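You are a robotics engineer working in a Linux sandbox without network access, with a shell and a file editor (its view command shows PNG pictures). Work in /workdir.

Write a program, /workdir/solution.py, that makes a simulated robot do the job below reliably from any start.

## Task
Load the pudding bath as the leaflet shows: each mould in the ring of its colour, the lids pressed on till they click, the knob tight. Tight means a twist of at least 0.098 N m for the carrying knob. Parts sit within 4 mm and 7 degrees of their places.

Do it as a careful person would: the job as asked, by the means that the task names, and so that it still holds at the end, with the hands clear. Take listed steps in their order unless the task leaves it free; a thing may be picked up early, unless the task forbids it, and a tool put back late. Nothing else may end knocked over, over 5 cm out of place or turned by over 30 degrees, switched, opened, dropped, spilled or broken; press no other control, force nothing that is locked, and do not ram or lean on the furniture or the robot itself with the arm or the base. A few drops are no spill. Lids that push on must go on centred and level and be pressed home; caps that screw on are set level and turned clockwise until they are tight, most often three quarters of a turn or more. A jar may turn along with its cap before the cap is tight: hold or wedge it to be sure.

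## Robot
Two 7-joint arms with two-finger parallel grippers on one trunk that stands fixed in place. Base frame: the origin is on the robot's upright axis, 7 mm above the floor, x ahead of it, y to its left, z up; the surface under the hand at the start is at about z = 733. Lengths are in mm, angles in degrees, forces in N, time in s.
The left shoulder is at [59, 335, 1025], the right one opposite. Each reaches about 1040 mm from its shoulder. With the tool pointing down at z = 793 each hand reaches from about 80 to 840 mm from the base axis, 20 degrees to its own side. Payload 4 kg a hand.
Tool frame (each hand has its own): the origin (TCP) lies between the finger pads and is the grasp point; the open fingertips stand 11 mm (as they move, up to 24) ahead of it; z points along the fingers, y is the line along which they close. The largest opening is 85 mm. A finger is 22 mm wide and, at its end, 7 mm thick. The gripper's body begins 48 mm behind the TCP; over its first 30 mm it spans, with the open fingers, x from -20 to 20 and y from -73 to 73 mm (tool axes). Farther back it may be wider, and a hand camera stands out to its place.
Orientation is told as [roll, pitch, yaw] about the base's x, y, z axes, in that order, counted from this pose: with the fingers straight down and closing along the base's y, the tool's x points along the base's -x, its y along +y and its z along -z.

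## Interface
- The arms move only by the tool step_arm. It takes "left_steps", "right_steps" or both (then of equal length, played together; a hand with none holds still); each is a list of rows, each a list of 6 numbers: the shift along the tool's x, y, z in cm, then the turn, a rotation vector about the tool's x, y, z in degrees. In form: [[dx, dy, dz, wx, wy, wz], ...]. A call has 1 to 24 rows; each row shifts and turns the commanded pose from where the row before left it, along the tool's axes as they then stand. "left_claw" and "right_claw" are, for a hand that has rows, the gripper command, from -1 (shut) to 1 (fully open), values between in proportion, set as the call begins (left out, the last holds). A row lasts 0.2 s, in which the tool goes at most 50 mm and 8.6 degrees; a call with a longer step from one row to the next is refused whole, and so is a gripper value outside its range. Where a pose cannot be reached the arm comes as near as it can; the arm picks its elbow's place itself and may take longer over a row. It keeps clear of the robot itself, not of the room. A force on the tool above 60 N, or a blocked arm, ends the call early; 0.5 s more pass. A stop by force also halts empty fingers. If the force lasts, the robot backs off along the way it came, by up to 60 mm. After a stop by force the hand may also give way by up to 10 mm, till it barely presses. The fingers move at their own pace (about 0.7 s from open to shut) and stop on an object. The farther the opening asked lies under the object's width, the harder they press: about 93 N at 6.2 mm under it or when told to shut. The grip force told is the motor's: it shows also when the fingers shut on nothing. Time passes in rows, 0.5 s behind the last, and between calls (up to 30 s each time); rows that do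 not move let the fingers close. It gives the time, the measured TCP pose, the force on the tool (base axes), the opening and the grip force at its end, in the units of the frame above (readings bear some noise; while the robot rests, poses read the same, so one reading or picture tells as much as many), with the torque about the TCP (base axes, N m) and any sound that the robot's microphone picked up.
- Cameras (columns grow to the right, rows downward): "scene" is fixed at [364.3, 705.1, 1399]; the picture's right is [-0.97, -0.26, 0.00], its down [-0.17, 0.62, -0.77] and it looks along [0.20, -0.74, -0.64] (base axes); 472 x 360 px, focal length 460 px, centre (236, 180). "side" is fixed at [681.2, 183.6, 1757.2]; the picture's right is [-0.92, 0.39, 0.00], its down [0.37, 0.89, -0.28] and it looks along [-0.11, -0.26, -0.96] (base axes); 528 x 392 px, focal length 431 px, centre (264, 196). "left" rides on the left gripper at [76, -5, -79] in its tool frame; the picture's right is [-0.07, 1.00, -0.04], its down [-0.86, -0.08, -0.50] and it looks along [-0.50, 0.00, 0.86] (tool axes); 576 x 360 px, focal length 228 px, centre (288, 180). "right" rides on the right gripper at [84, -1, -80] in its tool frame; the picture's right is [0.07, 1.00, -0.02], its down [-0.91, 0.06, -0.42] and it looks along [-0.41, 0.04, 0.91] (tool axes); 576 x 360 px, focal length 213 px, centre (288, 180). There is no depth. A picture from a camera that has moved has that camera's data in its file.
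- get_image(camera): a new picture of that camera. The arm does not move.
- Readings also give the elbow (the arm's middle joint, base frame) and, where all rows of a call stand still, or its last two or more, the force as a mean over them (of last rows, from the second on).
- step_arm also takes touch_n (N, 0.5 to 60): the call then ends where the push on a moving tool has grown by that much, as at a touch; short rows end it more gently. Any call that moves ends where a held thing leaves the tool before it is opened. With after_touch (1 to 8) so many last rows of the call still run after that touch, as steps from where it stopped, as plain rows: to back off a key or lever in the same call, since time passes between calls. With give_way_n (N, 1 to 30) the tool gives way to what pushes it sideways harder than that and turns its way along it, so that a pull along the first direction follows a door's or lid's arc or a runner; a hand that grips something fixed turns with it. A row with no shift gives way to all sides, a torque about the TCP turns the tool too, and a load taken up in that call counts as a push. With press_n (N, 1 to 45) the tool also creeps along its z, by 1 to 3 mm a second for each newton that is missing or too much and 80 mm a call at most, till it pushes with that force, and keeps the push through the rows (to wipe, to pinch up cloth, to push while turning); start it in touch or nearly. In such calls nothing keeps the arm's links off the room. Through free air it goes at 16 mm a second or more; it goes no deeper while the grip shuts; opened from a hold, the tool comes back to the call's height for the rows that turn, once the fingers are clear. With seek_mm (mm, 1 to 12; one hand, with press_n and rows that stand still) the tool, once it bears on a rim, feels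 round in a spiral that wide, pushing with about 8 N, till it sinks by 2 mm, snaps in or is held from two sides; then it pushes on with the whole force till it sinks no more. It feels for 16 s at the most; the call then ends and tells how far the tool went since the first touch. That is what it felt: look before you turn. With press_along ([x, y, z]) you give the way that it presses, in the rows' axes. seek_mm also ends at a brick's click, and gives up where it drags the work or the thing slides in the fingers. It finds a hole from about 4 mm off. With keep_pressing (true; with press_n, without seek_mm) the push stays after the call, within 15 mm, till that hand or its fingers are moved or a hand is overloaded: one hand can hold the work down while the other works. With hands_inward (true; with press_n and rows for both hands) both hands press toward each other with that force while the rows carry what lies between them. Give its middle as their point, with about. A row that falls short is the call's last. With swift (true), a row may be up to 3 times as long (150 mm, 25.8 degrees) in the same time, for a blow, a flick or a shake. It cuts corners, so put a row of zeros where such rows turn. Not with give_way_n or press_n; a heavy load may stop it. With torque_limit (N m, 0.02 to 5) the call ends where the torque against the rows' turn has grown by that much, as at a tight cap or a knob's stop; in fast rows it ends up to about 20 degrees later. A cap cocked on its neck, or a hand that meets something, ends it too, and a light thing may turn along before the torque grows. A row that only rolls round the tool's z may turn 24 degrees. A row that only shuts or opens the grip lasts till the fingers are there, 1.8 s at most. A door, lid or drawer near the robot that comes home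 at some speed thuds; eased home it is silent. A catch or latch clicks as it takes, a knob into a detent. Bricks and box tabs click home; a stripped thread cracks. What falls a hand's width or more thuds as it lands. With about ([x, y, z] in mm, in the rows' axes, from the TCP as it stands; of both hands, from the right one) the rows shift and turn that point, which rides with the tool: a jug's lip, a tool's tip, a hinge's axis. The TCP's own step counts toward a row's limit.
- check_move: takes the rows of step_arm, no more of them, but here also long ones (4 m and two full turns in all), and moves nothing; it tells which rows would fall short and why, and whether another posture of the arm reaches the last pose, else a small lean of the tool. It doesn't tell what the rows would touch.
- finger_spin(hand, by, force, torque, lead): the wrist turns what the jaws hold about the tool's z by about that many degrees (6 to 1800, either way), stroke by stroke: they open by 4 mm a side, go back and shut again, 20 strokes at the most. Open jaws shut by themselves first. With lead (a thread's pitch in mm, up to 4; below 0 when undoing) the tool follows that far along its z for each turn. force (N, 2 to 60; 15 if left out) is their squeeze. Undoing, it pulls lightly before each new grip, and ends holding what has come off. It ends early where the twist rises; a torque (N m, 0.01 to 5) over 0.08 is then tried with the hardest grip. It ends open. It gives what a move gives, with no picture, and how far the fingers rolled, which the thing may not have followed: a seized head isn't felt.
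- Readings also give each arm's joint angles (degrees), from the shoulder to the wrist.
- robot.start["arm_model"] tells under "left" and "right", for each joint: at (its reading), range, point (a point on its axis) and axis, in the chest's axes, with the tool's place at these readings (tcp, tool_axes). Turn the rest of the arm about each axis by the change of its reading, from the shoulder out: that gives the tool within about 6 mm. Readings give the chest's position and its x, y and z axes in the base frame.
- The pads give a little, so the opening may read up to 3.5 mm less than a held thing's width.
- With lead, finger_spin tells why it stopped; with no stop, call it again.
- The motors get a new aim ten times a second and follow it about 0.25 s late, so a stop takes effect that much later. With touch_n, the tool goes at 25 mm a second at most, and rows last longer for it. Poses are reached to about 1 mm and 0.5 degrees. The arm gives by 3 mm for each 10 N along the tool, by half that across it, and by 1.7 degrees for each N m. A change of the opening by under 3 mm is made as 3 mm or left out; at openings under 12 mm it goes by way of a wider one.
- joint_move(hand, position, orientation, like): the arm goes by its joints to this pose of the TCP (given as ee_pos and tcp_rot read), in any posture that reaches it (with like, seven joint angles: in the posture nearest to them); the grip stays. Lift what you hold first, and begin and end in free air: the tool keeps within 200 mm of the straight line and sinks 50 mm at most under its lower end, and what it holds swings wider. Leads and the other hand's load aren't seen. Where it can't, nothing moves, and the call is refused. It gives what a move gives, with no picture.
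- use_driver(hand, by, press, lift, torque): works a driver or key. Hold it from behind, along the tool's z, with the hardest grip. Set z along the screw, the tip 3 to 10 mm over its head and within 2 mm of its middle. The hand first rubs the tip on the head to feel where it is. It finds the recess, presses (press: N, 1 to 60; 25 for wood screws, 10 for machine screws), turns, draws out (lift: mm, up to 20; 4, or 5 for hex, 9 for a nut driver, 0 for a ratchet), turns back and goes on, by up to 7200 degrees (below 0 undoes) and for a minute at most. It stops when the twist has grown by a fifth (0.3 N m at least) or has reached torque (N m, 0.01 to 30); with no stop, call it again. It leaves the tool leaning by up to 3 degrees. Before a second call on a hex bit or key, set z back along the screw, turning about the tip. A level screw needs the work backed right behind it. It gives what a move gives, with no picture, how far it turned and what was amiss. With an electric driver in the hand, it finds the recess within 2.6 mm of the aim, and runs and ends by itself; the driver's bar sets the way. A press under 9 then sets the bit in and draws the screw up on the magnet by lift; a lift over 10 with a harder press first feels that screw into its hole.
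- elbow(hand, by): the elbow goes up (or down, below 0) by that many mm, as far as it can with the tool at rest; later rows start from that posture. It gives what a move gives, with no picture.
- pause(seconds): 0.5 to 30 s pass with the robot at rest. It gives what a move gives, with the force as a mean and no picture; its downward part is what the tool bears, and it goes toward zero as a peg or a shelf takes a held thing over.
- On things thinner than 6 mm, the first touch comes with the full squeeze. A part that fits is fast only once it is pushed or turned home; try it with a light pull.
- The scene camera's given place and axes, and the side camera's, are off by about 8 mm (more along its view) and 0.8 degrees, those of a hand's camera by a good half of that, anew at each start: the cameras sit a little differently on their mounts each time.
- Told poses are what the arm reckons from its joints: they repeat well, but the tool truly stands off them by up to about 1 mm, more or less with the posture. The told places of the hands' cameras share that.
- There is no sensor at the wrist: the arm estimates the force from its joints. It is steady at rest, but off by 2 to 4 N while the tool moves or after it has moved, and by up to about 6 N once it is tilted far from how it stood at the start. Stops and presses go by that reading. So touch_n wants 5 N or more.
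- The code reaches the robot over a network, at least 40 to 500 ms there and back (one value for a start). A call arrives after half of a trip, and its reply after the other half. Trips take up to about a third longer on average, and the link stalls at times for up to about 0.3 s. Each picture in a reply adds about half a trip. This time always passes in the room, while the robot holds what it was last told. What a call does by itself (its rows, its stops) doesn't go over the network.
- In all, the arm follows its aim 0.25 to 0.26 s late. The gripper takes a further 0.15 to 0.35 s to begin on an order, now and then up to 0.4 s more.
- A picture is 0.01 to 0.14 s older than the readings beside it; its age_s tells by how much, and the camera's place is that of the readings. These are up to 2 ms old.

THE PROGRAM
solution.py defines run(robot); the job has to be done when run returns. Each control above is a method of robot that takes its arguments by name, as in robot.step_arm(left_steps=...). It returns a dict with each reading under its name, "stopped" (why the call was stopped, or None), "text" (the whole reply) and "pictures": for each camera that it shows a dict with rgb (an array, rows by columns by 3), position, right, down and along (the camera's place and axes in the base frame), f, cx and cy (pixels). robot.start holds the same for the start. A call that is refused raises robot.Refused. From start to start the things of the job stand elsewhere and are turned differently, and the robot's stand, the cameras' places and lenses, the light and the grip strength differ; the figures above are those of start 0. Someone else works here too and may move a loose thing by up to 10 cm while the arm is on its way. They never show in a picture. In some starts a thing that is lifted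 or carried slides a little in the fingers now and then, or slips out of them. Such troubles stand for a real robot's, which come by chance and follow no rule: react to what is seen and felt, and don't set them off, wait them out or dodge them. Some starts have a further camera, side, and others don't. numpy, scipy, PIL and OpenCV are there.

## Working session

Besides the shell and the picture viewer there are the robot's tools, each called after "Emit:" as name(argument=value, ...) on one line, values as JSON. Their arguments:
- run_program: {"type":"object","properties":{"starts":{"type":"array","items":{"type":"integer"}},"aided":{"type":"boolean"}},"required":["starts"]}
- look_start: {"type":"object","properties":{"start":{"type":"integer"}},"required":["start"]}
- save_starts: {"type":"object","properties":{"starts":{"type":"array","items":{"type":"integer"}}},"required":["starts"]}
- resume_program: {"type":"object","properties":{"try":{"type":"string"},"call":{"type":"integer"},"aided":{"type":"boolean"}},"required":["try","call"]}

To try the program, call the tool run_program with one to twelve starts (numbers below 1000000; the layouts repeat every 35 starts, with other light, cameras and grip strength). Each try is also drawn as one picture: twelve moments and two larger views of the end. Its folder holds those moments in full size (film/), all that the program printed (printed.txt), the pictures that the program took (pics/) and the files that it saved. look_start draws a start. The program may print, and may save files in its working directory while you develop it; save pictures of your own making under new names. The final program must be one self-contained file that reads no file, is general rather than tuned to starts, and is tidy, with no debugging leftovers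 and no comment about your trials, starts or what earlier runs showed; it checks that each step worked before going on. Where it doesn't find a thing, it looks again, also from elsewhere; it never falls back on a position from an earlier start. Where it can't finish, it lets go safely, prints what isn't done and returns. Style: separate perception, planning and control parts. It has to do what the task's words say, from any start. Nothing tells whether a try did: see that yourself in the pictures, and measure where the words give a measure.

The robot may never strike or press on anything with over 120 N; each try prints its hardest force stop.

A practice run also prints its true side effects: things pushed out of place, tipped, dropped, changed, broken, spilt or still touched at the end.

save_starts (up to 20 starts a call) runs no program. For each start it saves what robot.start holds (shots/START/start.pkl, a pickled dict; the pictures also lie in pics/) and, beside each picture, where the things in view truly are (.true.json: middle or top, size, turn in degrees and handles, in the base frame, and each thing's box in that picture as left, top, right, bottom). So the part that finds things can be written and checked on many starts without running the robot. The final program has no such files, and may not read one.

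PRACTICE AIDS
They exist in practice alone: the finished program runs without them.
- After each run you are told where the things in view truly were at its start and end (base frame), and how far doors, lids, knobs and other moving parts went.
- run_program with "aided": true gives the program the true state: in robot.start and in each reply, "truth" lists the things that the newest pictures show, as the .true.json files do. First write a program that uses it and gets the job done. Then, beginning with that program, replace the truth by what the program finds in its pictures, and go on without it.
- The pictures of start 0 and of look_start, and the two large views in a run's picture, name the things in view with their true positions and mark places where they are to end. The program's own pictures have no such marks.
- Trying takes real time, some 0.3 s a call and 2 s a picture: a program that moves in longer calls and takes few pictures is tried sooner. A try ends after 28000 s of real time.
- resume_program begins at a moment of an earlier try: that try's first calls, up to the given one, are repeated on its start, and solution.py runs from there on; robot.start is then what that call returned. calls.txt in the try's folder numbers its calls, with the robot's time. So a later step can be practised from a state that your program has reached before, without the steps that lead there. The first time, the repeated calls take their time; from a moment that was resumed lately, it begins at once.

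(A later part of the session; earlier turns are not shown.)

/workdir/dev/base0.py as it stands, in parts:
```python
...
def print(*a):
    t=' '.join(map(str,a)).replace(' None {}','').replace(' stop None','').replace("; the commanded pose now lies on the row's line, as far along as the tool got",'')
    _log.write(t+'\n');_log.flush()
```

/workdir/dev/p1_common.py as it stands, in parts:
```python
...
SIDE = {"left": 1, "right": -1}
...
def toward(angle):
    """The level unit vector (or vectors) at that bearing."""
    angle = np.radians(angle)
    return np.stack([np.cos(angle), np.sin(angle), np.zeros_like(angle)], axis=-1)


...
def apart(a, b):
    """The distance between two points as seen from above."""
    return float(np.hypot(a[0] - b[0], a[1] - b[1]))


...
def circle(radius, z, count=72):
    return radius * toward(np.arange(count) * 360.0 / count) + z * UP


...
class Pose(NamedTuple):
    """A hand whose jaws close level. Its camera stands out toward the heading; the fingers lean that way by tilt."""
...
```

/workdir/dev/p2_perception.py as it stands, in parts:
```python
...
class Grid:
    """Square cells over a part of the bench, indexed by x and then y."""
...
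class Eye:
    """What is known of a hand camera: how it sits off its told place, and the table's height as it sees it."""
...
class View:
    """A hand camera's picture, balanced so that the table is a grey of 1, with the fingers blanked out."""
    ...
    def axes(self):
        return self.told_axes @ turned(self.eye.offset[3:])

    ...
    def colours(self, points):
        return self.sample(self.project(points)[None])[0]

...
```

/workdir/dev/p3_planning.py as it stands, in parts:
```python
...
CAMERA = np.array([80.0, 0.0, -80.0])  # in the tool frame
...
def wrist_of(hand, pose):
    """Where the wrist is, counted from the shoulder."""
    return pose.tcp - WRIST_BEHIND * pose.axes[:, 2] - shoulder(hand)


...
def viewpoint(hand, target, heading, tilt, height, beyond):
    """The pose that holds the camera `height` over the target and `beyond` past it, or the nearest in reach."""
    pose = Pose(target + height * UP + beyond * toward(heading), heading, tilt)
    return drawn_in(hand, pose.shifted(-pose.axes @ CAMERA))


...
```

```bash
cd /workdir/dev && grep -c 'has_own_colours' p2_perception.py && grep -c 'def colours_about' p2_perception.py && cat > t21.py <<'E'
from lib import *
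g=Grid(((330,-440),(866,381)),20.)
def cov(st):
    x,y,hd,t=st;out=[]
    for rnd in range(3):
        n=0
        for h in SIDE:
            shift=20*toward(120.*rnd+90)*bool(rnd)
            p=viewpoint(h,[x,y*SIDE[h]-30,740]+shift,hd*SIDE[h],t,350.,0.)
            if np.hypot(*wrist_of(h,p)[:2])<315: return None
            o=p.tcp+p.axes@CAMERA;al=p.axes@[-.47,0,.883];dn=p.axes@[-.883,0,-.47]
            v=View.__new__(View);v.eye=Eye();v.focal=230;v.centre=np.array([288,180.]);v.told_origin=o;v.told_axes=np.array([p.axes[:,1],dn,al]).T;v.rgb=RGB
            pts=g.points[:,:,None]+circle(22,770,6)
            n=n+(np.isfinite(v.colours(pts.reshape(-1,3))).all(1).reshape(pts.shape[:3]).all(2)&(np.linalg.norm((g.points-o)[...,:2],axis=-1)<o[2]-770)).astype(int)
        out.append(n)
    return np.array(out)
p=Pose(np.array([500,0,1000.]),0,0);RGB=View(Eye(),dict(f=230,cx=288,cy=180,position=p.tcp+p.axes@CAMERA,right=p.axes[:,1],down=p.axes@[-.883,0,-.47],along=p.axes@[-.47,0,.883],rgb=np.full((360,576,3),100)),p.tcp,p.axes,14.).rgb
C={st:c for st in itertools.product(range(400,781,40),range(40,401,60),(0,),(0,10,20,28)) if (c:=cov(st)) is not None}
K=list(C);pen=np.array([30,10,2,.4]+[0]*20)
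rng=np.random.default_rng(0)
for N in (6,8):
    best=None
    for rep in range(6):
        S=[K[i] for i in rng.integers(len(K),size=N)]
        for it in range(3*N):
            rest=sum(C[s] for j,s in enumerate(S) if j!=it%N);S[it%N]=min((k for k in K if all(apart(k,s)>50 for j,s in enumerate(S) if j!=it%N)),key=lambda k:pen[rest+C[k]].sum())
        n=sum(C[s] for s in S)
        if best is None or pen[n].sum()<best[0]: best=pen[n].sum(),sorted(S),n
    print(N,best[1],np.bincount(best[2].ravel())[:6])
print('\n'.join(''.join(map(str,np.minimum(r,9))) for r in best[2][0][::2]))
E
python t21.py
```

```text
2
1
6 [(480, 100, 0, 10), (480, 220, 0, 0), (520, 160, 0, 10), (640, 100, 0, 28), (640, 160, 0, 28), (640, 400, 0, 28)] [   0   17  405 1528  795  380]
8 [(480, 40, 0, 10), (480, 160, 0, 10), (480, 220, 0, 0), (600, 220, 0, 0), (640, 100, 0, 28), (640, 160, 0, 28), (640, 280, 0, 28), (640, 400, 0, 28)] [   0    0   61  571 1294  709]
222223333333333334544445433333333333322222
333333334433334456665566654433334433333333
333444344444456677788887776654444443444333
333444455555566677888888776665555554444333
333444455555566678888888876665555554444333
222333344444455566666666665554444443333222
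444454444466678899899898899876665434444444
444334444345455566678876665554543444433444
444444444455566665566665566665554444444444
444444444455566665566665566665554444444444
344444444445556655556655556655544444444443
344444444445556655556655556655544444444443
334444444444555555555555555555444444444433
233344444444434445544445544434444444443332
```

```bash
cd /workdir/dev && wc -l p*.py x_job.py dbg.py && cat build.sh && cat p1_common.py p2_perception.py
```

```text
  217 p1_common.py
  654 p2_perception.py
  328 p3_planning.py
  280 p4_control.py
  336 p5_job.py
   32 x_job.py
   49 dbg.py
 1896 total
cd /workdir/dev
if [ "$1" = final ]; then cat p[1-5]_*.py > ../solution.py; else cat p[1-5]_*.py dbg.py ${1:-x_job.py} > ../solution.py; fi
python -c "import ast;exec(open('/workdir/solution.py').read().replace(\"open('log.txt','w')\",'None'))" && wc -l ../solution.py
"""Load the pudding bath: rack into the pan, moulds into their rings, lids on, knob tight.

Lengths are in mm and angles in degrees, in the robot's base frame. The parts of this file:
  model       the shapes of the kit and of the hand
  perception  finds and measures the things in the pictures of the hand cameras
  planning    chooses hands, grasps, viewpoints and ways
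  control     moves the arms and reads what they feel and hear
  job         the leaflet's steps, each of them checked
"""
import itertools
from collections import Counter
from dataclasses import dataclass, field, replace
from functools import partial
from typing import NamedTuple

import cv2
import numpy as np
from scipy.optimize import least_squares
from scipy.spatial.transform import Rotation

# ======================================================================================
# Model
# ======================================================================================

SIDE = {"left": 1, "right": -1}
UP = np.array([0.0, 0.0, 1.0])
USUAL_TABLE = 740.0
BENCH = ((260.0, -600.0), (960.0, 520.0))  # corners of the area in which things are sought
BENCH_MIDDLE = (560.0, -80.0)

# The kit at its nominal size. All parts are larger or smaller by one factor, which is measured.
RING_AT = {"red": -118.7, "yellow": -50.3, "green": 50.3, "blue": 118.7}
RING_RADIUS = 30.4
PLATE_TOP = 26.8
POST_RADIUS, POST_TOP, STUD_TOP = 8.0, 86.0, 97.6
PAN_FLOOR, PAN_TOP = 6.0, 40.0
MOULD_RADIUS, MOULD_TOP, MOULD_SEAT = 26.0, 50.0, 7.0
LID_RADIUS, LID_DECK, STEM_RADIUS, LID_TOP, LID_SEAT = 29.5, 9.0, 8.0, 26.0, 43.5
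KNOB_RADIUS, KNOB_COLLAR, KNOB_TOP = 15.5, 8.0, 27.7
THREAD_LENGTH, THREAD_PITCH = 8.0, 1.25

# Round parts as stacks of cones: (bottom, top, radius at the bottom, radius at the top).
CONES = {
    "pan": [],
    "rack": [(PLATE_TOP, POST_TOP, POST_RADIUS, POST_RADIUS), (POST_TOP, STUD_TOP, 4.0, 4.0)],
    "mould": [(0.0, MOULD_TOP, 20.0, MOULD_RADIUS)],
    "lid": [(0.0, LID_DECK, LID_RADIUS, LID_RADIUS), (LID_DECK, LID_TOP, STEM_RADIUS, STEM_RADIUS)],
    "knob": [(KNOB_COLLAR, KNOB_TOP, KNOB_RADIUS, KNOB_RADIUS), (0.0, KNOB_COLLAR, 11.7, 11.7)],
}
# Long parts as boxes: (half length, half width, top).
BOXES = {"pan": [(162.5, 47.2, PAN_TOP), (177.0, 26.0, PAN_TOP)], "rack": [(152.0, 36.3, PLATE_TOP)]}


class Trouble(Exception):
    """A step did not go as it should."""


def wrap(angle):
    return (angle + 180.0) % 360.0 - 180.0


def toward(angle):
    """The level unit vector (or vectors) at that bearing."""
    angle = np.radians(angle)
    return np.stack([np.cos(angle), np.sin(angle), np.zeros_like(angle)], axis=-1)


def bearing(vector):
    return float(np.degrees(np.arctan2(vector[1], vector[0])))


def apart(a, b):
    """The distance between two points as seen from above."""
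    return float(np.hypot(a[0] - b[0], a[1] - b[1]))


def turned(rotation_vector):
    return cv2.Rodrigues(np.radians(np.asarray(rotation_vector, float)))[0]


def circle(radius, z, count=72):
    return radius * toward(np.arange(count) * 360.0 / count) + z * UP


@dataclass(eq=False)
class Thing:
    """A part of the kit. Its foot is the middle of its underside; `on` is the part that bears it."""
    kind: str
    foot: np.ndarray
    scale: float
    axes: np.ndarray = field(default_factory=lambda: np.eye(3))
    colour: str = ""
    on: "Thing" = None
    astray: bool = False  # it has fallen, and is not known to stand upright on the table

    @property
    def name(self):
        return f"{self.colour} {self.kind}".strip()

    @property
    def yaw(self):
        return bearing(self.axes[:, 0])

    @property
    def lean(self):
        return float(np.degrees(np.arccos(np.clip(self.axes[2, 2], -1, 1))))

    @property
    def middle(self):
        return self.at(max((top for _, top, _, _ in CONES[self.kind]), default=PAN_TOP) / 2 * UP)

    @property
    def bottom(self):
        middles, radii = self.discs()
        return float((middles[:, 2] - radii * np.sin(np.radians(self.lean))).min())

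    @property
    def top(self):
        return max(top for _, top in columns(self.foot, self))

    def slant(self, heading):
        """How far its top leans away from that bearing."""
        return float(np.degrees(np.arctan2(-self.axes[:, 2] @ toward(heading), self.axes[2, 2])))

    def discs(self):
        """Its round solids cut into slices: their middles and radii."""
        slices = np.reshape([cut for z0, z1, r0, r1 in CONES[self.kind]
                             for cut in np.linspace((z0, r0), (z1, r1), int((z1 - z0) / 6) + 2)], (-1, 2))
        return self.at(slices[:, :1] * UP), slices[:, 1] * self.scale

    def at(self, points):
        """Where points given in the part's own nominal measures lie."""
        return self.foot + self.scale * np.asarray(points, float) @ self.axes.T

    def moved(self, shift, turn=(0.0, 0.0, 0.0)):
        return replace(self, foot=self.foot + shift, axes=turned(turn) @ self.axes)

    def tipped(self, lean, way):
        """The part with its middle where it is and its top leaning toward that bearing."""
        tipped = replace(self, axes=turned(lean * toward(way + 90)))
        return tipped.moved(self.middle - tipped.middle)


def seated(part, base):
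    """The part as it is to be set on its base."""
    height = {"rack": PAN_FLOOR, "mould": MOULD_SEAT, "lid": LID_SEAT, "knob": POST_TOP + THREAD_LENGTH}[part.kind]
    return replace(part, foot=base.at([RING_AT.get(part.colour, 0.0), 0.0, height]), axes=base.axes, on=base)


def columns(points, thing):
    """For each solid of a thing: how far beside it the points lie, and the height of its top."""
    if thing.astray:
        for middle, radius in zip(*thing.discs()):
            yield np.linalg.norm((points - middle)[..., :2], axis=-1) - radius, middle[2] + radius * np.sin(np.radians(thing.lean))
        return
    x, y, _ = np.moveaxis((points - thing.foot) @ turned(thing.yaw * UP), -1, 0)
    for _, top, *radii in CONES[thing.kind]:
        yield np.hypot(x, y) - max(radii) * thing.scale, thing.foot[2] + top * thing.scale
    for length, width, top in np.reshape(BOXES.get(thing.kind, []), (-1, 3)) * thing.scale:
        yield np.maximum(np.abs(x) - length, np.abs(y) - width), thing.foot[2] + top


def clearance(points, things):
    """The least distance from the points (the last axis but one) to any of the things."""
    least = np.full(points.shape[:-2], 100.0)
    for thing in things:
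        for beside, top in columns(points, thing):
            over = points[..., 2] - top
            distance = np.where((beside > 0) & (over > 0), np.hypot(beside, over), np.maximum(beside, over))
            least = np.minimum(least, distance.min(axis=-1))
    return least


class Pose(NamedTuple):
    """A hand whose jaws close level. Its camera stands out toward the heading; the fingers lean that way by tilt."""
    tcp: np.ndarray
    heading: float
    tilt: float

    @property
    def axes(self):
        return turned(self.heading * UP) @ np.diag([1.0, -1.0, -1.0]) @ turned([0.0, self.tilt, 0.0])

    def shifted(self, shift):
        return self._replace(tcp=self.tcp + shift)

    def at_height(self, z):
        return self.shifted((z - self.tcp[2]) * UP)

    def blend(self, other, share):
        return Pose(*(a + share * (b - a) for a, b in zip(self, other)))


def shoulder(hand):
    return np.array([59.0, 335.0 * SIDE[hand], 1024.5])


def outward(hand, point):
    """The bearing from the hand's shoulder to the point."""
    return bearing(np.asarray(point)[:2] - shoulder(hand)[:2])


def fingertip(gap):
    """How far the fingertips stand ahead of the TCP at this opening."""
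    return 11.0 + 0.95 * (np.sqrt(57.15 ** 2 - (gap / 2 - 5.2) ** 2) - 43.3)


def finger_boxes(gap):
    """The fingers and their links as boxes in the tool frame, each as its spans in x, y and z."""
    tip, inner = fingertip(gap), gap / 2
    one_side = [(11, inner, inner + 8, tip - 20, tip),
                (11, inner, inner + 14, tip - 38, tip - 20),
                (15, inner, inner + 31, tip - 58, tip - 38),
                (20, 0, max(inner + 31, 60), -95, tip - 58)]
    return [((-x, x), (sign * y0, sign * y1), (z0, z1)) for x, y0, y1, z0, z1 in one_side for sign in (1, -1)]


# ======================================================================================
# Perception
# ======================================================================================

HUE = {"red": 30.0, "yellow": 73.0, "green": 157.0, "blue": 255.0, "pudding": 80.0, "knob": 41.0}
GREY = np.full(3, 1 / 3)
SLIDE, SLIDE_AND_TURN, ANY_WAY = np.eye(6)[[0, 1]], np.eye(6)[[0, 1, 5]], np.eye(6)
OUT = circle(1.0, 0.0)
ROUND = np.cross(UP, OUT)
# The mixes of red, green and blue that best tell the pudding from the rim of each mould.
PUDDING = {"red": (-0.3, 1.0, -0.2), "yellow": (-0.9, 0.0, 0.4), "green": (1.1, -0.3, -0.3), "blue": (0.7, 0.4, -0.7)}
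# The round face by which each loose part is known from above: (radius, height).
FACE = {"mould": (23.5, MOULD_TOP - 2), "lid": (LID_RADIUS, LID_DECK), "knob": (KNOB_RADIUS - 1, KNOB_TOP)}


def tint(angle):
    """Weights that tell how far a colour departs from grey toward the hue at this angle."""
    return toward(angle)[:2] @ np.array([[0.866, -0.866, 0.0], [0.5, 0.5, -1.0]])


def likeness(rgb, name):
    """How strongly and purely colours show the named hue."""
    return rgb @ tint(HUE[name]) - 1.2 * np.abs(rgb @ tint(HUE[name] + 90))


def chroma(rgb):
    return np.hypot(rgb @ tint(0.0), rgb @ tint(90.0))


def hue(rgb):
    return np.degrees(np.arctan2(rgb @ tint(90.0), rgb @ tint(0.0)))


class Grid:
    """Square cells over a part of the bench, indexed by x and then y."""

    def __init__(self, corners=BENCH, cell=2.0):
        (x0, y0), (x1, y1) = corners
        self.cell, self.corner = cell, np.array([x0, y0])
        self.points = np.moveaxis(np.mgrid[x0:x1:cell, y0:y1:cell, 0:1], 0, -1)[:, :, 0]

    @classmethod
    def about(cls, point, reach, cell=2.0):
        return cls((point[:2] - reach, point[:2] + reach), cell)

    def read(self, values, points):
        """The values in the cells nearest to the points."""
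        index = np.rint((points[..., :2] - self.corner) / self.cell).astype(int)
        index = np.clip(index, 0, np.array(values.shape[:2]) - 1)
        return values[index[..., 0], index[..., 1]]

    def peaks(self, values, least, count):
        """The highest local maxima as (value, point)."""
        values, size = cv2.blur(values.astype(np.float32), (3, 3)), int(42 / self.cell) | 1
        top = (values >= cv2.dilate(values, np.ones((size, size)))) & (values > least)
        return sorted(zip(values[top], self.points[top]), key=lambda peak: -peak[0])[:count]


@dataclass
class Eye:
    """What is known of a hand camera: how it sits off its told place, and the table's height as it sees it."""
    offset: np.ndarray = field(default_factory=lambda: np.zeros(6))
    table: float = USUAL_TABLE
    calibrated: bool = False


class View:
    """A hand camera's picture, balanced so that the table is a grey of 1, with the fingers blanked out."""

    def __init__(self, eye, picture, tcp, axes, gap):
        self.eye, self.focal = eye, picture["f"]
        self.centre = np.array([picture["cx"], picture["cy"]]) - 0.5
        self.told_origin = np.array(picture["position"], float)
        told = np.array([picture["right"], picture["down"], picture["along"]], float).T
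        self.told_axes = Rotation.from_matrix(told).as_matrix()
        rgb = np.asarray(picture["rgb"], np.float32) + 1
        fingers = np.zeros(rgb.shape[:2], np.uint8)
        for box in finger_boxes(gap):
            corners = self.project(tcp + np.array(list(itertools.product(*box))) @ axes.T)
            cv2.fillConvexPoly(fingers, cv2.convexHull(np.rint(corners).astype(np.int32)), 1)
        fingers = cv2.dilate(fingers, np.ones((3, 3) if eye.calibrated else (19, 19))) > 0
        self.rgb = (rgb / self._table_colour(rgb, fingers)).astype(np.float32)
        self.rgb[fingers] = np.nan

    def _table_colour(self, rgb, fingers):
        """The prevailing colour in that part of the picture which lies toward the middle of the bench."""
        rows, cols = (index[::7] for index in np.nonzero(~fingers))
        away = np.linalg.norm(self.on_level(np.stack([cols, rows], axis=1), self.eye.table)[:, :2] - BENCH_MIDDLE, axis=1)
        colours = rgb[rows, cols][away <= np.percentile(away, 60)]
        light = colours @ GREY
        lit = light >= np.percentile(light, 30)
        return np.median(colours[lit] / light[lit, None], axis=0) * np.percentile(light, 58)

    @property
    def origin(self):
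        return self.told_origin + self.told_axes @ self.eye.offset[:3]

    @property
    def axes(self):
        return self.told_axes @ turned(self.eye.offset[3:])

    def project(self, points):
        seen = (points - self.origin) @ self.axes
        return self.centre + self.focal * seen[..., :2] / np.maximum(seen[..., 2:], 1.0)

    def on_level(self, pixels, z):
        """The points at height z that the pixels show."""
        rays = np.insert((pixels - self.centre) / self.focal, 2, 1.0, axis=-1) @ self.axes.T
        return self.origin + rays * (z - self.origin[2]) / np.minimum(rays[..., 2:], -1e-3)

    def sample(self, pixels):
        """The colours at a table of pixel places; NaN where the picture shows nothing of the scene."""
        return cv2.remap(self.rgb, pixels.astype(np.float32), None, cv2.INTER_LINEAR, borderValue=(np.nan,) * 3)

    def colours(self, points):
        return self.sample(self.project(points)[None])[0]

    def shows(self, point):
        return np.isfinite(self.colours(point + circle(20.0, 0.0, 6))).all()

    def from_above(self, grid, z):
        """The picture laid onto the level plane at height z."""
        return self.sample(self.project(grid.points + z * UP))

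    def hidden(self, points, things):
        """Which of the points lie behind the round solids of the things."""
        hidden, rays = np.zeros(len(points), bool), (self.origin - points)[:, None]
        for thing in things:
            middles, radii = thing.discs()
            share = (middles - points[:, None]) @ thing.axes[:, 2] / (rays @ thing.axes[:, 2] + 1e-9)
            miss = np.linalg.norm(points[:, None] + share[..., None] * rays - middles, axis=-1)
            hidden |= ((share > 0) & (miss < radii + 2.0)).any(axis=1)
        return hidden


# ---- Measuring: a part's edges are traced in the pictures and its pose is fitted to them.

def stronger(weights):
< truncated lines 368-601 >
...iddles) else ():
            axes = turned(yaw * UP)
            filled = grid.read(dark, middles[:, None] + scale * inside @ axes.T).mean(axis=1)
            beside = grid.read(dark, middles[:, None, None] + scale * borders @ axes.T).mean(axis=2)
            score = filled - (beside.mean(axis=1) + beside.max(axis=1)) / 2
            trials.append((score.max(), Thing("pan", middles[score.argmax()] + table * UP, scale, axes)))
        score, guess = max(trials, key=lambda trial: trial[0], default=(0.0, None))
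        if score > 0.4:
            pan, agreement = fit(align(guess, view), [view], SLIDE_AND_TURN, reaches=(3.0, 2.0))
            guesses.append((score + agreement, pan))
    score, pan = max(guesses, key=lambda guess: guess[0], default=(0.0, None))
    return pan if score > 1.1 else None


def colours_about(view, thing, radii):
    """The colours that the view shows on circles about the thing's axis, at the height of its round face."""
    rgb = view.colours(thing.at(np.concatenate([circle(radius, FACE[thing.kind][1], 24) for radius in radii])))
    return rgb[np.isfinite(rgb).all(axis=1)]


def mould_colour(view, mould):
    """The colour of a mould's rim, judged against its pudding; "" if it has none of the four."""
    band = np.stack([view.colours(mould.at(circle(radius, MOULD_TOP))) for radius in np.arange(21.5, 28)])
    band, face = band[:, np.isfinite(band).all(axis=(0, 2))], colours_about(view, mould, (6.0, 12.0))
    if min(band.shape[1], len(face)) < 20:
        return ""
    pudding = hue(np.median(face, axis=0))
    band = band / np.median(band @ GREY)
    aside = band @ tint(pudding + 86)
    signs = {"blue": np.median((band @ tint(HUE["blue"])).max(axis=0)) > 0.085,
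             "green": np.median(aside.max(axis=0)) > 0.06,
             "red": np.median(aside.min(axis=0)) < -0.09,
             "yellow": np.median(band[2] @ tint(HUE["yellow"])) > 0.25}
    return next((colour for colour, shown in signs.items() if shown and abs(pudding - HUE["pudding"]) < 13), "")


def looks_like(kind, rgb):
    """Where the colour could be that of this kind's round face."""
    light = rgb @ GREY
    if kind == "mould":
        return (likeness(rgb, "pudding") > 0.17 * light) & (light > 0.55)
    if kind == "knob":
        return (likeness(rgb, "knob") > 0.04 * light) & (light < 1.15) & (chroma(rgb) < 0.52)
    return (chroma(rgb) < 0.2 * light) & (light > 0.65)


def sits(part, view, things):
    """Whether the view shows the part on its seat. A lid, whose edge is faint against the rack, has to hide the mould."""
    if part.kind == "lid":
        face = colours_about(view, part, (15.0, 23.0))
        return len(face) > 15 and looks_like("lid", face).mean() > 0.8
    seen = measure(part, view, things)
    return seen is not None and apart(seen.foot, part.foot) < 5


def stands_out(view, thing):
    """Whether the thing's round face is of one colour, and much of the ground about it of another."""
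    radius = FACE[thing.kind][0]
    face, ground = (colours_about(view, thing, radii) for radii in ((0.55 * radius, 0.75 * radius), (radius + 7, radius + 12)))
    if min(len(face), len(ground)) < 16:
        return False
    colour = np.median(face, axis=0)
    even = np.mean(different(face, colour) < 0.18 * (colour @ GREY))
    plain = ground @ GREY < 0.95 * (colour @ GREY) if thing.kind == "lid" else ~looks_like(thing.kind, ground)
    if thing.kind == "knob" and thing.on is None:
        plain = (chroma(ground) < 0.17) & (ground @ GREY > 0.5)
    return even > 0.55 and plain.mean() > 0.5


def find_round(view, kind, foot_z, scale, grid, others=()):
    """The upright moulds, lids or knobs that the view shows standing at that height, as (agreement, thing)."""
    radius, height = np.array(FACE[kind]) * scale
    rgb = view.from_above(grid, foot_z + height)
    size = int(1.3 * radius / grid.cell) | 1
    filled = cv2.blur(looks_like(kind, rgb).astype(np.float32), (size, size)) > 0.85
    middles = grid.points[filled][:, None]
    step = grid.read(rgb, middles + circle(radius - 3, 0.0, 16)) - grid.read(rgb, middles + circle(radius + 3.5, 0.0, 16))
    contrast = np.nan_to_num(step @ GREY if kind == "lid" else np.linalg.norm(step, axis=-1) * 0.6)
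    score = np.zeros(filled.shape)
    score[filled] = np.sort(np.minimum(contrast, 0.4), axis=1)[:, 2:8].mean(axis=1)
    found = []
    for _, point in grid.peaks(score, 0.03, 12):
        thing = Thing(kind, point + foot_z * UP, scale)
        if kind == "mould":
            thing = fit(thing, [view], SLIDE, others, (4.0,))[0]
            thing.colour = mould_colour(view, thing)
        thing, agreement = fit(thing, [view], SLIDE, others, (4.0, 2.5))
        if agreement > 0.6 and (thing.colour or kind != "mould") and stands_out(view, thing):
            found.append((agreement, thing))
    return found


def find_loose(views, table, scale):
    """The round parts on the table that two views at least agree on, the surest first."""
    groups, grid = [], Grid()
    for view, kind in itertools.product(views, FACE):
        for agreement, thing in find_round(view, kind, table, scale, grid):
            same = [group for group in groups if group[0][1].name == thing.name and apart(group[0][1].foot, thing.foot) < 20]
            if not same:
                groups.append([])
            (same or groups)[-1].append((agreement ** 2, thing))
    groups.sort(key=lambda group: -sum(weight for weight, _ in group))
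    return [replace(group[0][1], foot=np.mean([thing.foot for _, thing in group], axis=0))
            for group in groups if len(group) > 1]


# ---- A part that has fallen may lie any way up and on anything: its outline is fitted to several views.

def paint(part, rgb):
    """How much the colours look like some side of the part."""
    light = rgb @ GREY
    if part.kind == "lid":
        return np.clip(light - 5 * np.maximum(chroma(rgb) - 0.1 * light, 0), 0.7, 1.5)
    if part.kind == "knob":
        return looks_like("knob", rgb) + 0 * light
    return np.maximum(likeness(rgb, part.colour) > 0.06 * light, 0.6 * looks_like("mould", rgb)) + 0 * light


def find_blobs(part, views, table, grid, things):
    """Points, at any height, where the views show a patch of the part's colour and size; the clearest first."""
    radius = max(part.discs()[1])
    size, around = int(radius / grid.cell) | 1, circle(1.6 * radius, 0.0, 10)
    heights, scores = table + np.arange(14.0, 90.0, 8.0), []
    for z in heights:
        maps = np.stack([paint(part, view.from_above(grid, z)) for view in views])
        shown = np.isfinite(maps).sum(axis=0)
        mean = cv2.blur(np.nansum(maps, axis=0) / np.maximum(shown, 1), (size, size))
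        ground = np.sort(grid.read(mean, grid.points[:, :, None] + around))[..., 4:].mean(axis=-1)
        free = shown > 1
        for thing in things:
            if thing.kind in FACE:
                free &= np.linalg.norm((grid.points + z * UP - thing.middle) * [1, 1, 0.6], axis=-1) > FACE[thing.kind][0]
        scores.append((mean - ground) * free)
    best = np.argmax(scores, axis=0)
    return [point + heights[grid.read(best, point)] * UP for _, point in grid.peaks(np.max(scores, axis=0), 0.04, 12)]


def has_own_colours(mould, views):
    """Whether the mould's colour shows just inside its outline, and pudding where its top faces a camera."""
    walls = np.concatenate([view.colours(0.93 * mould.at(points) + 0.07 * mould.middle)
                            for view in views for points, _, _ in outline(mould, view)])
    tops = [hue(rgb) for view in views if (view.origin - mould.middle) @ mould.axes[:, 2] > 120
            for rgb in colours_about(view, mould, (6.0,))]
    return np.nanmedian(np.abs(wrap(hue(walls) - HUE[mould.colour]))) < 23 and (not tops or abs(np.median(tops) - HUE["pudding"]) < 15)


def fit_fallen(part, views, table, things):
    """The part as it best fits the views, any way up, and how well it does. It cannot float or lie under the table."""
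    near = [thing for thing in things if min(beside for beside, _ in columns(part.middle, thing)) < 45]

    def fitted(start, reaches):
        seen, agreement = fit(start, views, ANY_WAY, near, reaches, outline)
        unlikely = seen.bottom < table - 4 or (seen.bottom > table + 4 and not near)
        return agreement - 0.15 * unlikely - 0.03 * seen.lean / 180, seen

    starts = [part.tipped(lean, way) for lean, count in ((0, 1), (40, 6), (90, 10), (140, 6), (180, 1))
              for way in np.arange(count) * 360.0 / count]
    _, best = max((fitted(start, (10.0, 6.0, 3.0)) for start in starts), key=lambda trial: trial[0])
    reverse, body = best.tipped(180 - best.lean, bearing(-best.axes[:, 2])), np.mean(CONES[part.kind][0][:2]) * UP
    starts = best, reverse.moved(best.at(body) - reverse.at(body))
    return max((fitted(start, (4.0, 2.5, 1.5)) for start in starts), key=lambda trial: trial[0])


def find_fallen(part, views, table, things, grid, least):
    """The ways that the part may lie which agree with the views by `least` or more, the likeliest first."""
    points = [thing.middle for view in views for _, thing in find_round(view, part.kind, table, part.scale, grid)
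              if thing.name == part.name] + find_blobs(part, views, table, grid, things)
    found = []
    for number, point in enumerate(points):
        nearest = sorted((view for view in views if view.shows(point)), key=lambda view: apart(view.origin, point))[:4]
        if len(nearest) > 1 and all(np.linalg.norm(point - tried) > 12 for tried in points[:number]):
            agreement, seen = fit_fallen(part.moved(point - part.middle), nearest, table, things)
            alone = all(np.linalg.norm(seen.middle - thing.middle) > 16 for thing in things if thing.kind in FACE)
            if agreement > least and alone and (part.kind != "mould" or has_own_colours(seen, nearest)):
                found.append((agreement - apart(seen.foot, part.foot) / 1000, seen))
    return [seen for _, seen in sorted(found, key=lambda trial: -trial[0])]


class Clutter:
    """The part of the bench that no view shows as bare table and that no part of the kit accounts for."""

    def __init__(self, views, table, things):
        self.grid = Grid(cell=4.0)
        bare = np.zeros(self.grid.points.shape[:2], bool)
        for view in views:
            rgb = cv2.blur(np.nan_to_num(view.from_above(Grid(), table)), (2, 2))[1::2, 1::2]
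            light = (rgb @ GREY).astype(np.float32)
            even = cv2.morphologyEx(light, cv2.MORPH_GRADIENT, np.ones((3, 3))) < 0.13
            count, labels = cv2.connectedComponents((even & (light > 0.5) & (chroma(rgb) < 0.13)).astype(np.uint8), connectivity=4)
            for label in range(1, count):
                patch = labels == label
                if patch.sum() > 1500 and 0.7 < np.median(light[patch]) < 1.2:
                    bare |= patch
        for thing in things:
            for distance, _ in columns(self.grid.points, thing):
                bare |= distance < 14
        taken = cv2.morphologyEx((~bare).astype(np.uint8), cv2.MORPH_OPEN, np.ones((9, 9)))
        self.distance = self.grid.cell * (cv2.distanceTransform(1 - taken, cv2.DIST_L2, 5)
                                          - cv2.distanceTransform(taken, cv2.DIST_L2, 5))

    def distance_of(self, points):
        """How far beside the clutter the points lie; below zero over it."""
        return self.grid.read(self.distance, points)


class Scene:
    """Where the things are, as last seen."""

    def __init__(self):
        self.table = USUAL_TABLE
        self.pan = self.rack = self.clutter = None
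        self.parts, self.missing = [], []

    @property
    def scale(self):
        return self.rack.scale

    def things(self, *but):
        return [thing for thing in (self.pan, self.rack, *self.parts) if thing is not None and thing not in but]

    def loose(self, name=None):
        """The parts that stand on the table; with a name, only those."""
        return [part for part in self.parts if part.on is None and name in (None, part.name)]

    def borne(self, base, name):
        """The part of that name that sits on the base, or None."""
        return next((part for part in self.parts if base and part.on is base and part.name == name), None)

    def move(self, thing, to):
        """Notes that the thing, with all that it bears, stands as `to` does."""
        turn = to.axes @ thing.axes.T
        for part in self.things():
            if part.on is thing:
                self.move(part, replace(part, foot=to.foot + turn @ (part.foot - thing.foot), axes=turn @ part.axes))
        thing.foot, thing.axes, thing.on = to.foot, to.axes, to.on

    def level(self, table):
        """Takes on the table's height as another camera sees it."""
        for thing in self.things():
            thing.foot = thing.foot + (table - self.table) * UP
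        self.table = table

    def lose(self, part):
        """Notes that it is no longer known where the part is."""
        part.on = None
        if part in self.parts:
            part.astray = True
            self.parts.remove(part)
            self.missing.append(part)

    def regain(self, part, seen):
        """Notes that a missing part lies as seen."""
        part.astray = seen.lean > 8 or abs(seen.foot[2] - self.table) > 4
        self.move(part, seen if part.astray else replace(seen, foot=np.append(seen.middle[:2], self.table), axes=np.eye(3)))
        self.missing.remove(part)
        self.parts.append(part)

    def take_stock(self, views):
        """Adds the loose parts that were not known yet, and misses those that are no longer where they stood."""
        unseen = self.loose()
        for seen in find_loose(views, self.table, self.scale):
            known = [part for part in self.parts + self.missing if part.name == seen.name]
            same = [part for part in known if part in unseen and not part.astray and apart(part.foot, seen.foot) < 15]
            if same:
                unseen.remove(same[0])
                same[0].foot = seen.foot
            elif len(known) < (len(RING_AT) if seen.kind == "lid" else 1) and clearance(seen.foot[None], self.things()) > 5:
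                self.parts.append(seen)
        for part in unseen:
            self.lose(part)

    def refresh(self, view, about):
        """Brings the loose parts about a point up to date. Returns how far each of those seen has moved."""
        grid, shifts = Grid.about(about, 150.0), {}
        seen = [thing for kind in FACE for _, thing in find_round(view, kind, self.table, self.scale, grid)]
        pairs = [(apart(part.foot, thing.foot), part, thing) for thing in seen for part in self.loose(thing.name)]
        for distance, part, thing in sorted(pairs, key=lambda pair: pair[0]):
            if distance < 130 and part not in shifts and thing in seen:
                seen.remove(thing)
                shifts[part], part.foot = distance, thing.foot
        return shifts
```

```bash
cd /workdir/dev && sed -n 128,378p p2_perception.py
```

```text
        for thing in things:
            middles, radii = thing.discs()
            share = (middles - points[:, None]) @ thing.axes[:, 2] / (rays @ thing.axes[:, 2] + 1e-9)
            miss = np.linalg.norm(points[:, None] + share[..., None] * rays - middles, axis=-1)
            hidden |= ((share > 0) & (miss < radii + 2.0)).any(axis=1)
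        return hidden


# ---- Measuring: a part's edges are traced in the pictures and its pose is fitted to them.

def stronger(weights):
    """An edge at which this mix of the colour channels is stronger inside than outside."""
    return lambda inside, outside: (inside - outside) @ np.asarray(weights)


def darker(inside, outside):
    return 0.3 * np.log((outside @ GREY + 0.1) / (inside @ GREY + 0.1))


def browner(inside, outside):
    return (inside - outside) @ (2 * tint(HUE["knob"]) - 0.25 * GREY)


def different(inside, outside):
    return 0.6 * np.linalg.norm(inside - outside, axis=-1)


def rim(thing, view, radius, near_z, far_z, about=(0.0, 0.0, 0.0)):
    """A circle in the thing's frame whose side toward the camera lies at another height than the rest."""
    camera = (view.origin - thing.at(about)) @ thing.axes / thing.scale
    return about + radius * OUT + np.where(OUT @ camera > radius, near_z, far_z)[:, None] * UP


def contours(thing, view):
    """The edges that an upright thing shows, each as (points, anticlockwise directions, kind of edge) in its own frame."""
    if thing.kind == "rack":
        return [(circle(RING_RADIUS, PLATE_TOP) + [along, 0, 0], ROUND, stronger(tint(HUE[colour])))
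                for colour, along in RING_AT.items()]
    if thing.kind == "pan":
        sides = [((x, sign * 43.0, PAN_TOP), (-sign, 0, 0)) for sign in (1, -1) for x in range(-140, 141, 7)]
        ends = [((sign * 157.8, y, PAN_TOP), (0, sign, 0)) for sign in (1, -1) for y in range(-30, 31, 4)]
        handles = [((sign * 177.0, y, PAN_TOP - 4), (0, sign, 0)) for sign in (1, -1) for y in range(-21, 22, 3)]
        return [(*np.array(sides + ends + handles, float).transpose(1, 0, 2), darker)]
    if thing.kind == "mould":
        hollow = 0.0 if thing.colour == "yellow" else 3.3  # a yellow wall hardly differs from the pudding
        edges = [(rim(thing, view, 23.4, MOULD_TOP, MOULD_TOP - hollow), ROUND, stronger(PUDDING[thing.colour or "blue"]))]
        if thing.colour:
            _, top, low_radius, top_radius = CONES["mould"][0]
            camera = (view.origin - thing.foot) @ thing.axes / thing.scale
            wall_shows = OUT @ camera > low_radius + (top_radius - low_radius) * camera[2] / top
            points = np.where(wall_shows[:, None], circle(low_radius, 0.0), circle(top_radius, top))
            clear = ~wall_shows | (thing.on is None)
            edges.append((points[clear], ROUND[clear], stronger(tint(HUE[thing.colour]))))
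        return edges
    if thing.kind == "knob":
        return [(rim(thing, view, 14.8, KNOB_COLLAR - 2, KNOB_TOP - 1), ROUND, browner)]
    if thing.on is None:
        return [(circle(LID_RADIUS, LID_DECK), ROUND, stronger(GREY))]
    return [(rim(thing, view, LID_RADIUS, 0.0, LID_DECK), ROUND, different)]


def lid_rims(rack, view):
    """The edges of a rack whose rings lie under closed moulds."""
    return [(rim(rack, view, LID_RADIUS, 0.0, LID_DECK, (along, 0.0, MOULD_SEAT + LID_SEAT)), ROUND, different)
            for along in RING_AT.values()]


def outline(part, view):
    """The edges of a round part that may lie any way up."""
    hulls, edges = [], []
    for z0, z1, r0, r1 in CONES[part.kind]:
        corners = np.concatenate([circle(r0, z0, 32), circle(r1, z1, 32)])
        pixels = view.project(part.at(corners)).astype(np.float32)
        order = cv2.convexHull(pixels, clockwise=True, returnPoints=False)[:, 0]
        hulls.append((corners[np.append(order, order[0])], pixels[order]))
    edge_kind = {"lid": different, "knob": browner}.get(part.kind) or stronger(tint(HUE[part.colour]))
    for corners, own in hulls:
        marks = np.cumsum([0.0, *np.linalg.norm(np.diff(corners, axis=0), axis=1)])
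        points, ahead = (np.stack([np.interp(np.arange(0, marks[-1] - 1, 3.0) + step, marks, values) for values in corners.T], axis=1)
                         for step in (0.0, 0.5))
        outer = [all(hull is own or cv2.pointPolygonTest(hull, tuple(pixel), False) < 0 for _, hull in hulls)
                 for pixel in view.project(part.at(points))]
        if any(outer):
            edges.append((points[outer], (ahead - points)[outer], edge_kind))
    if part.kind == "lid":
        from_over = (view.origin - part.foot) @ part.axes[:, 2] > 0
        edges.append(((circle(STEM_RADIUS, LID_TOP) if from_over else circle(MOULD_RADIUS + 0.5, 0.0))[::3], ROUND[::3], different))
    return edges


class Trace:
    """Where a view shows a thing's edges, sought within `reach` mm of where they are expected."""

    def __init__(self, view, thing, reach, others, edges=contours):
        self.view, self.expected, found = view, 0, []
        for model, ahead, edge_kind in edges(thing, view):
            pixels = view.project(thing.at(model))
            along = view.project(thing.at(model + ahead)) - pixels
            normals = along[:, ::-1] * [-1, 1] / (np.linalg.norm(along, axis=1, keepdims=True) + 1e-9)
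            pixels_per_mm = view.focal / np.linalg.norm(view.origin - thing.at(model.mean(axis=0)))
            span, self.tolerance = max(1.5, reach * pixels_per_mm), max(0.9, 0.7 * pixels_per_mm)
            steps = np.arange(-span - 1, span + 1.01, 0.25)
            profile = view.sample(pixels[:, None] + steps[:, None] * normals[:, None])
            fall = edge_kind(profile[:, :-8], profile[:, 8:])
            shown = np.isfinite(fall).all(axis=1) & ~view.hidden(thing.at(model), others)
            fall = np.nan_to_num(fall)
            peak, height = fall.argmax(axis=1)[:, None], fall.max(axis=1)[:, None]
            crest = np.clip(fall - 0.7 * height, 0, None) * (np.abs(np.arange(fall.shape[1]) - peak) < 6)
            edge = pixels + normals * (crest @ steps[4:-4] / (crest.sum(axis=1) + 1e-9))[:, None]
            found.append(np.hstack([model, normals, edge])[shown & (height[:, 0] > 0.04)])
            self.expected += shown.sum()
        self.model, self.normals, self.pixels = np.split(np.vstack(found), [3, 5], axis=1)

    def misfit(self, thing):
        return ((self.view.project(thing.at(self.model)) - self.pixels) * self.normals).sum(axis=1)

    def agreement(self, thing):
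        """The share of the expected edge points that lie where this thing would have them."""
        misfit = self.misfit(thing)
        swell = np.clip(np.median(misfit), -1, 1) if len(misfit) else 0.0
        return (np.abs(misfit - swell) < self.tolerance).sum() / max(self.expected, 30)


def fit(thing, views, freedom, others=(), reaches=(5.0, 2.5, 1.5), edges=contours):
    """The thing moved onto its edges in the views, and how well they agree (0 to 1).

    Each row of `freedom` is a way in which it may move: a shift and a turn.
    """
    def moved(values):
        return thing.moved(*np.split(values @ freedom, 2))

    def misfit(values):
        trial = moved(values)
        return np.concatenate([trace.misfit(trial) for trace in traces] + [0.05 * values])

    for reach in reaches:
        traces = [Trace(view, thing, reach, others, edges) for view in views]
        thing = moved(least_squares(misfit, np.zeros(len(freedom)), loss="cauchy", f_scale=reach / 3).x)
    return thing, float(np.average([trace.agreement(thing) for trace in traces],
                                   weights=[trace.expected + 1 for trace in traces]))


def align(thing, view, others=(), edges=contours, reach=24.0):
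    """The thing shifted within the reach and turned by up to 4 degrees to where most of its edges show."""
    shifts, trials = Grid.about(np.zeros(2), reach, 1.5).points.reshape(-1, 1, 3), []
    for turn in (0.0,) if thing.kind in FACE else np.arange(-4.0, 4.1, 0.8):
        trial, score = thing.moved(0.0, turn * UP), 0.0
        for model, ahead, edge_kind in edges(trial, view):
            sides = (view.sample(view.project(trial.at(model + step * np.cross(ahead, UP)) + shifts)) for step in (-1.8, 1.8))
            score = score + np.clip(np.nan_to_num(edge_kind(*sides)), -0.05, 0.2) @ ~view.hidden(trial.at(model), others)
        trials.append((score.max(), trial.moved(shifts[score.argmax(), 0])))
    return max(trials, key=lambda trial: trial[0])[1]


def measure(thing, view, things, reach=24.0):
    """The thing as the view shows it, near where it is expected; None if it is not there."""
    edges = contours
    if thing.kind == "rack" and sum(other.kind == "lid" and isinstance(other.on, Thing) for other in things) > 2:
        edges, things = lid_rims, [other for other in things if other.kind in ("rack", "knob")]
    others = [other for other in things if other is not thing or thing.kind == "rack"]
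    freedom = SLIDE if thing.kind in FACE else SLIDE_AND_TURN
    seen, agreement = fit(align(thing, view, others, edges, reach), [view], freedom, others, (3.0, 2.0), edges)
    return seen if agreement > 0.52 else None


def measure_held(load, view, tool_axes):
    """The load as it lies between the fingers; None if the view leaves that in doubt."""
    x, y, z = tool_axes.T
    turns = {"rack": [y, load.axes[:, 2]], "mould": [y]}.get(load.kind, [])
    freedom = np.array([[*way, 0, 0, 0] for way in (x, y, z)] + [[0, 0, 0, *axis] for axis in turns])
    others = [load] if load.kind == "rack" else []
    trials = [fit(load.moved(-sunk * UP), [view], freedom, others, (6.0 if others else 3.0, 2.5, 1.2)) for sunk in (0, 4, 8)]
    seen, agreement = max(trials, key=lambda trial: trial[1] - 0.01 * np.linalg.norm(trial[0].foot - load.foot))
    return seen if agreement > 0.6 else None


def calibrate(eye, rack, views, others, sized):
    """Finds how the camera sits from views of the rings from all round. Returns the rack's place and, unless sized, size."""
    def adopt(values):
        eye.offset = values[:6]
        return replace(rack.moved(values[6:9], values[9] * UP), scale=rack.scale + (0.0 if sized else values[10] / 100))

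    def misfit(values):
        trial = adopt(values)
        belief = values * [0.05, 0.05, 0.05, 0.5, 0.5, 0.5, 0, 0, 0, 0, 0, 1]
        return np.concatenate([trace.misfit(trial) - values[11] for trace in traces] + [belief])

    before = eye.offset
    values = np.concatenate([before, np.zeros(6)])
    alone = [fit(rack, [view], np.eye(6)[[0, 1, 2, 5]], others, (14.0, 9.0, 5.0, 2.5))[0] for view in views]
    traces = [Trace(view, seen, 2.5, others) for view, seen in zip(views, alone)]
    for tolerance in (3.0, 1.0, 0.3):
        values = least_squares(misfit, values, loss="cauchy", f_scale=tolerance).x
        found = adopt(values)
        traces = [Trace(view, found, 2.0, others) for view in views]
    agreements = [trace.agreement(found) for trace in traces if trace.expected > 60]
    if len(agreements) < 3 or min(agreements) < 0.55:
        eye.offset = before
        raise Trouble("the views of the rack do not agree")
    eye.calibrated = True
    eye.table = found.foot[2] - (PAN_FLOOR * found.scale if rack.on else 0.0)
    return found


# ---- Finding: each kind of part is sought in pictures laid onto the plane of its top.

def find_rack(views, table):
    """The rack, known by its row of four coloured rings."""
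    grid, guesses = Grid(), []
    spokes = np.stack([circle(radius, 0.0, 16) for radius in range(22, 33, 2)])
    for view in views:
        rgb, rings = view.from_above(grid, table + PLATE_TOP), {}
        for colour in RING_AT:
            paint = np.clip(np.nan_to_num(likeness(rgb, colour)), 0, 0.12)
            hollow = (cv2.blur(paint, (33, 33)) > 0.006) & ~(chroma(rgb) > 0.2)
            rings[colour] = np.zeros(hollow.shape)
            around = grid.read(paint, grid.points[hollow][:, None, None] + spokes).max(axis=1)
            rings[colour][hollow] = np.sort(around, axis=1)[:, 2:9].mean(axis=1)
        spots = [(RING_AT[colour], point) for colour in RING_AT for _, point in grid.peaks(rings[colour], 0.04, 4)]
        for (first, a), (second, b) in itertools.combinations(spots, 2):
            if second > first and 0.8 < apart(a, b) / (second - first) < 1.2:
                unit = (b - a) / (second - first)
                score = sum(grid.read(rings[colour], a + unit * (along - first)) for colour, along in RING_AT.items())
                foot = a - unit * first + table * UP
                guesses.append((score, view, Thing("rack", foot, np.linalg.norm(unit), turned(bearing(unit) * UP))))
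    for score, view, guess in sorted(guesses, key=lambda guess: -guess[0])[:8]:
        rack, agreement = fit(guess, [view], SLIDE_AND_TURN)
        if score > 0.24 and agreement > 0.5:
            return rack
    return None


def find_pan(views, table, scale):
    """The pan, known as a dark oblong of its size with lighter ground on every side."""
    grid, guesses = Grid(cell=4.0), []
    inside = np.array([(x, y, 0) for x in np.linspace(-150, 150, 9) for y in (-37, 0, 37)], float)
    borders = np.array([[(x, sign * 58, 0) for x in np.linspace(-140, 140, 8)] for sign in (1, -1)]
                       + [[(sign * 190, y, 0) for y in np.linspace(-40, 40, 8)] for sign in (1, -1)], float)
    for view in views:
        rgb = view.from_above(grid, table + PAN_TOP * scale)
        dark = np.nan_to_num(np.clip((0.8 - rgb @ GREY - chroma(rgb)) / 0.25, 0, 1), nan=0.5)
        dark = cv2.blur(dark, (2, 2))
        middles = grid.points[cv2.blur(dark, (15, 15)) > 0.6]
        trials = []
        for yaw in np.arange(-180.0, 0.0, 3.0) if len(middles) else ():
            axes = turned(yaw * UP)
            filled = grid.read(dark, middles[:, None] + scale * inside @ axes.T).mean(axis=1)
            beside = grid.read(dark, middles[:, None, None] + scale * borders @ axes.T).mean(axis=2)
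            score = filled - (beside.mean(axis=1) + beside.max(axis=1)) / 2
            trials.append((score.max(), Thing("pan", middles[score.argmax()] + table * UP, scale, axes)))
        score, guess = max(trials, key=lambda trial: trial[0], default=(0.0, None))
```

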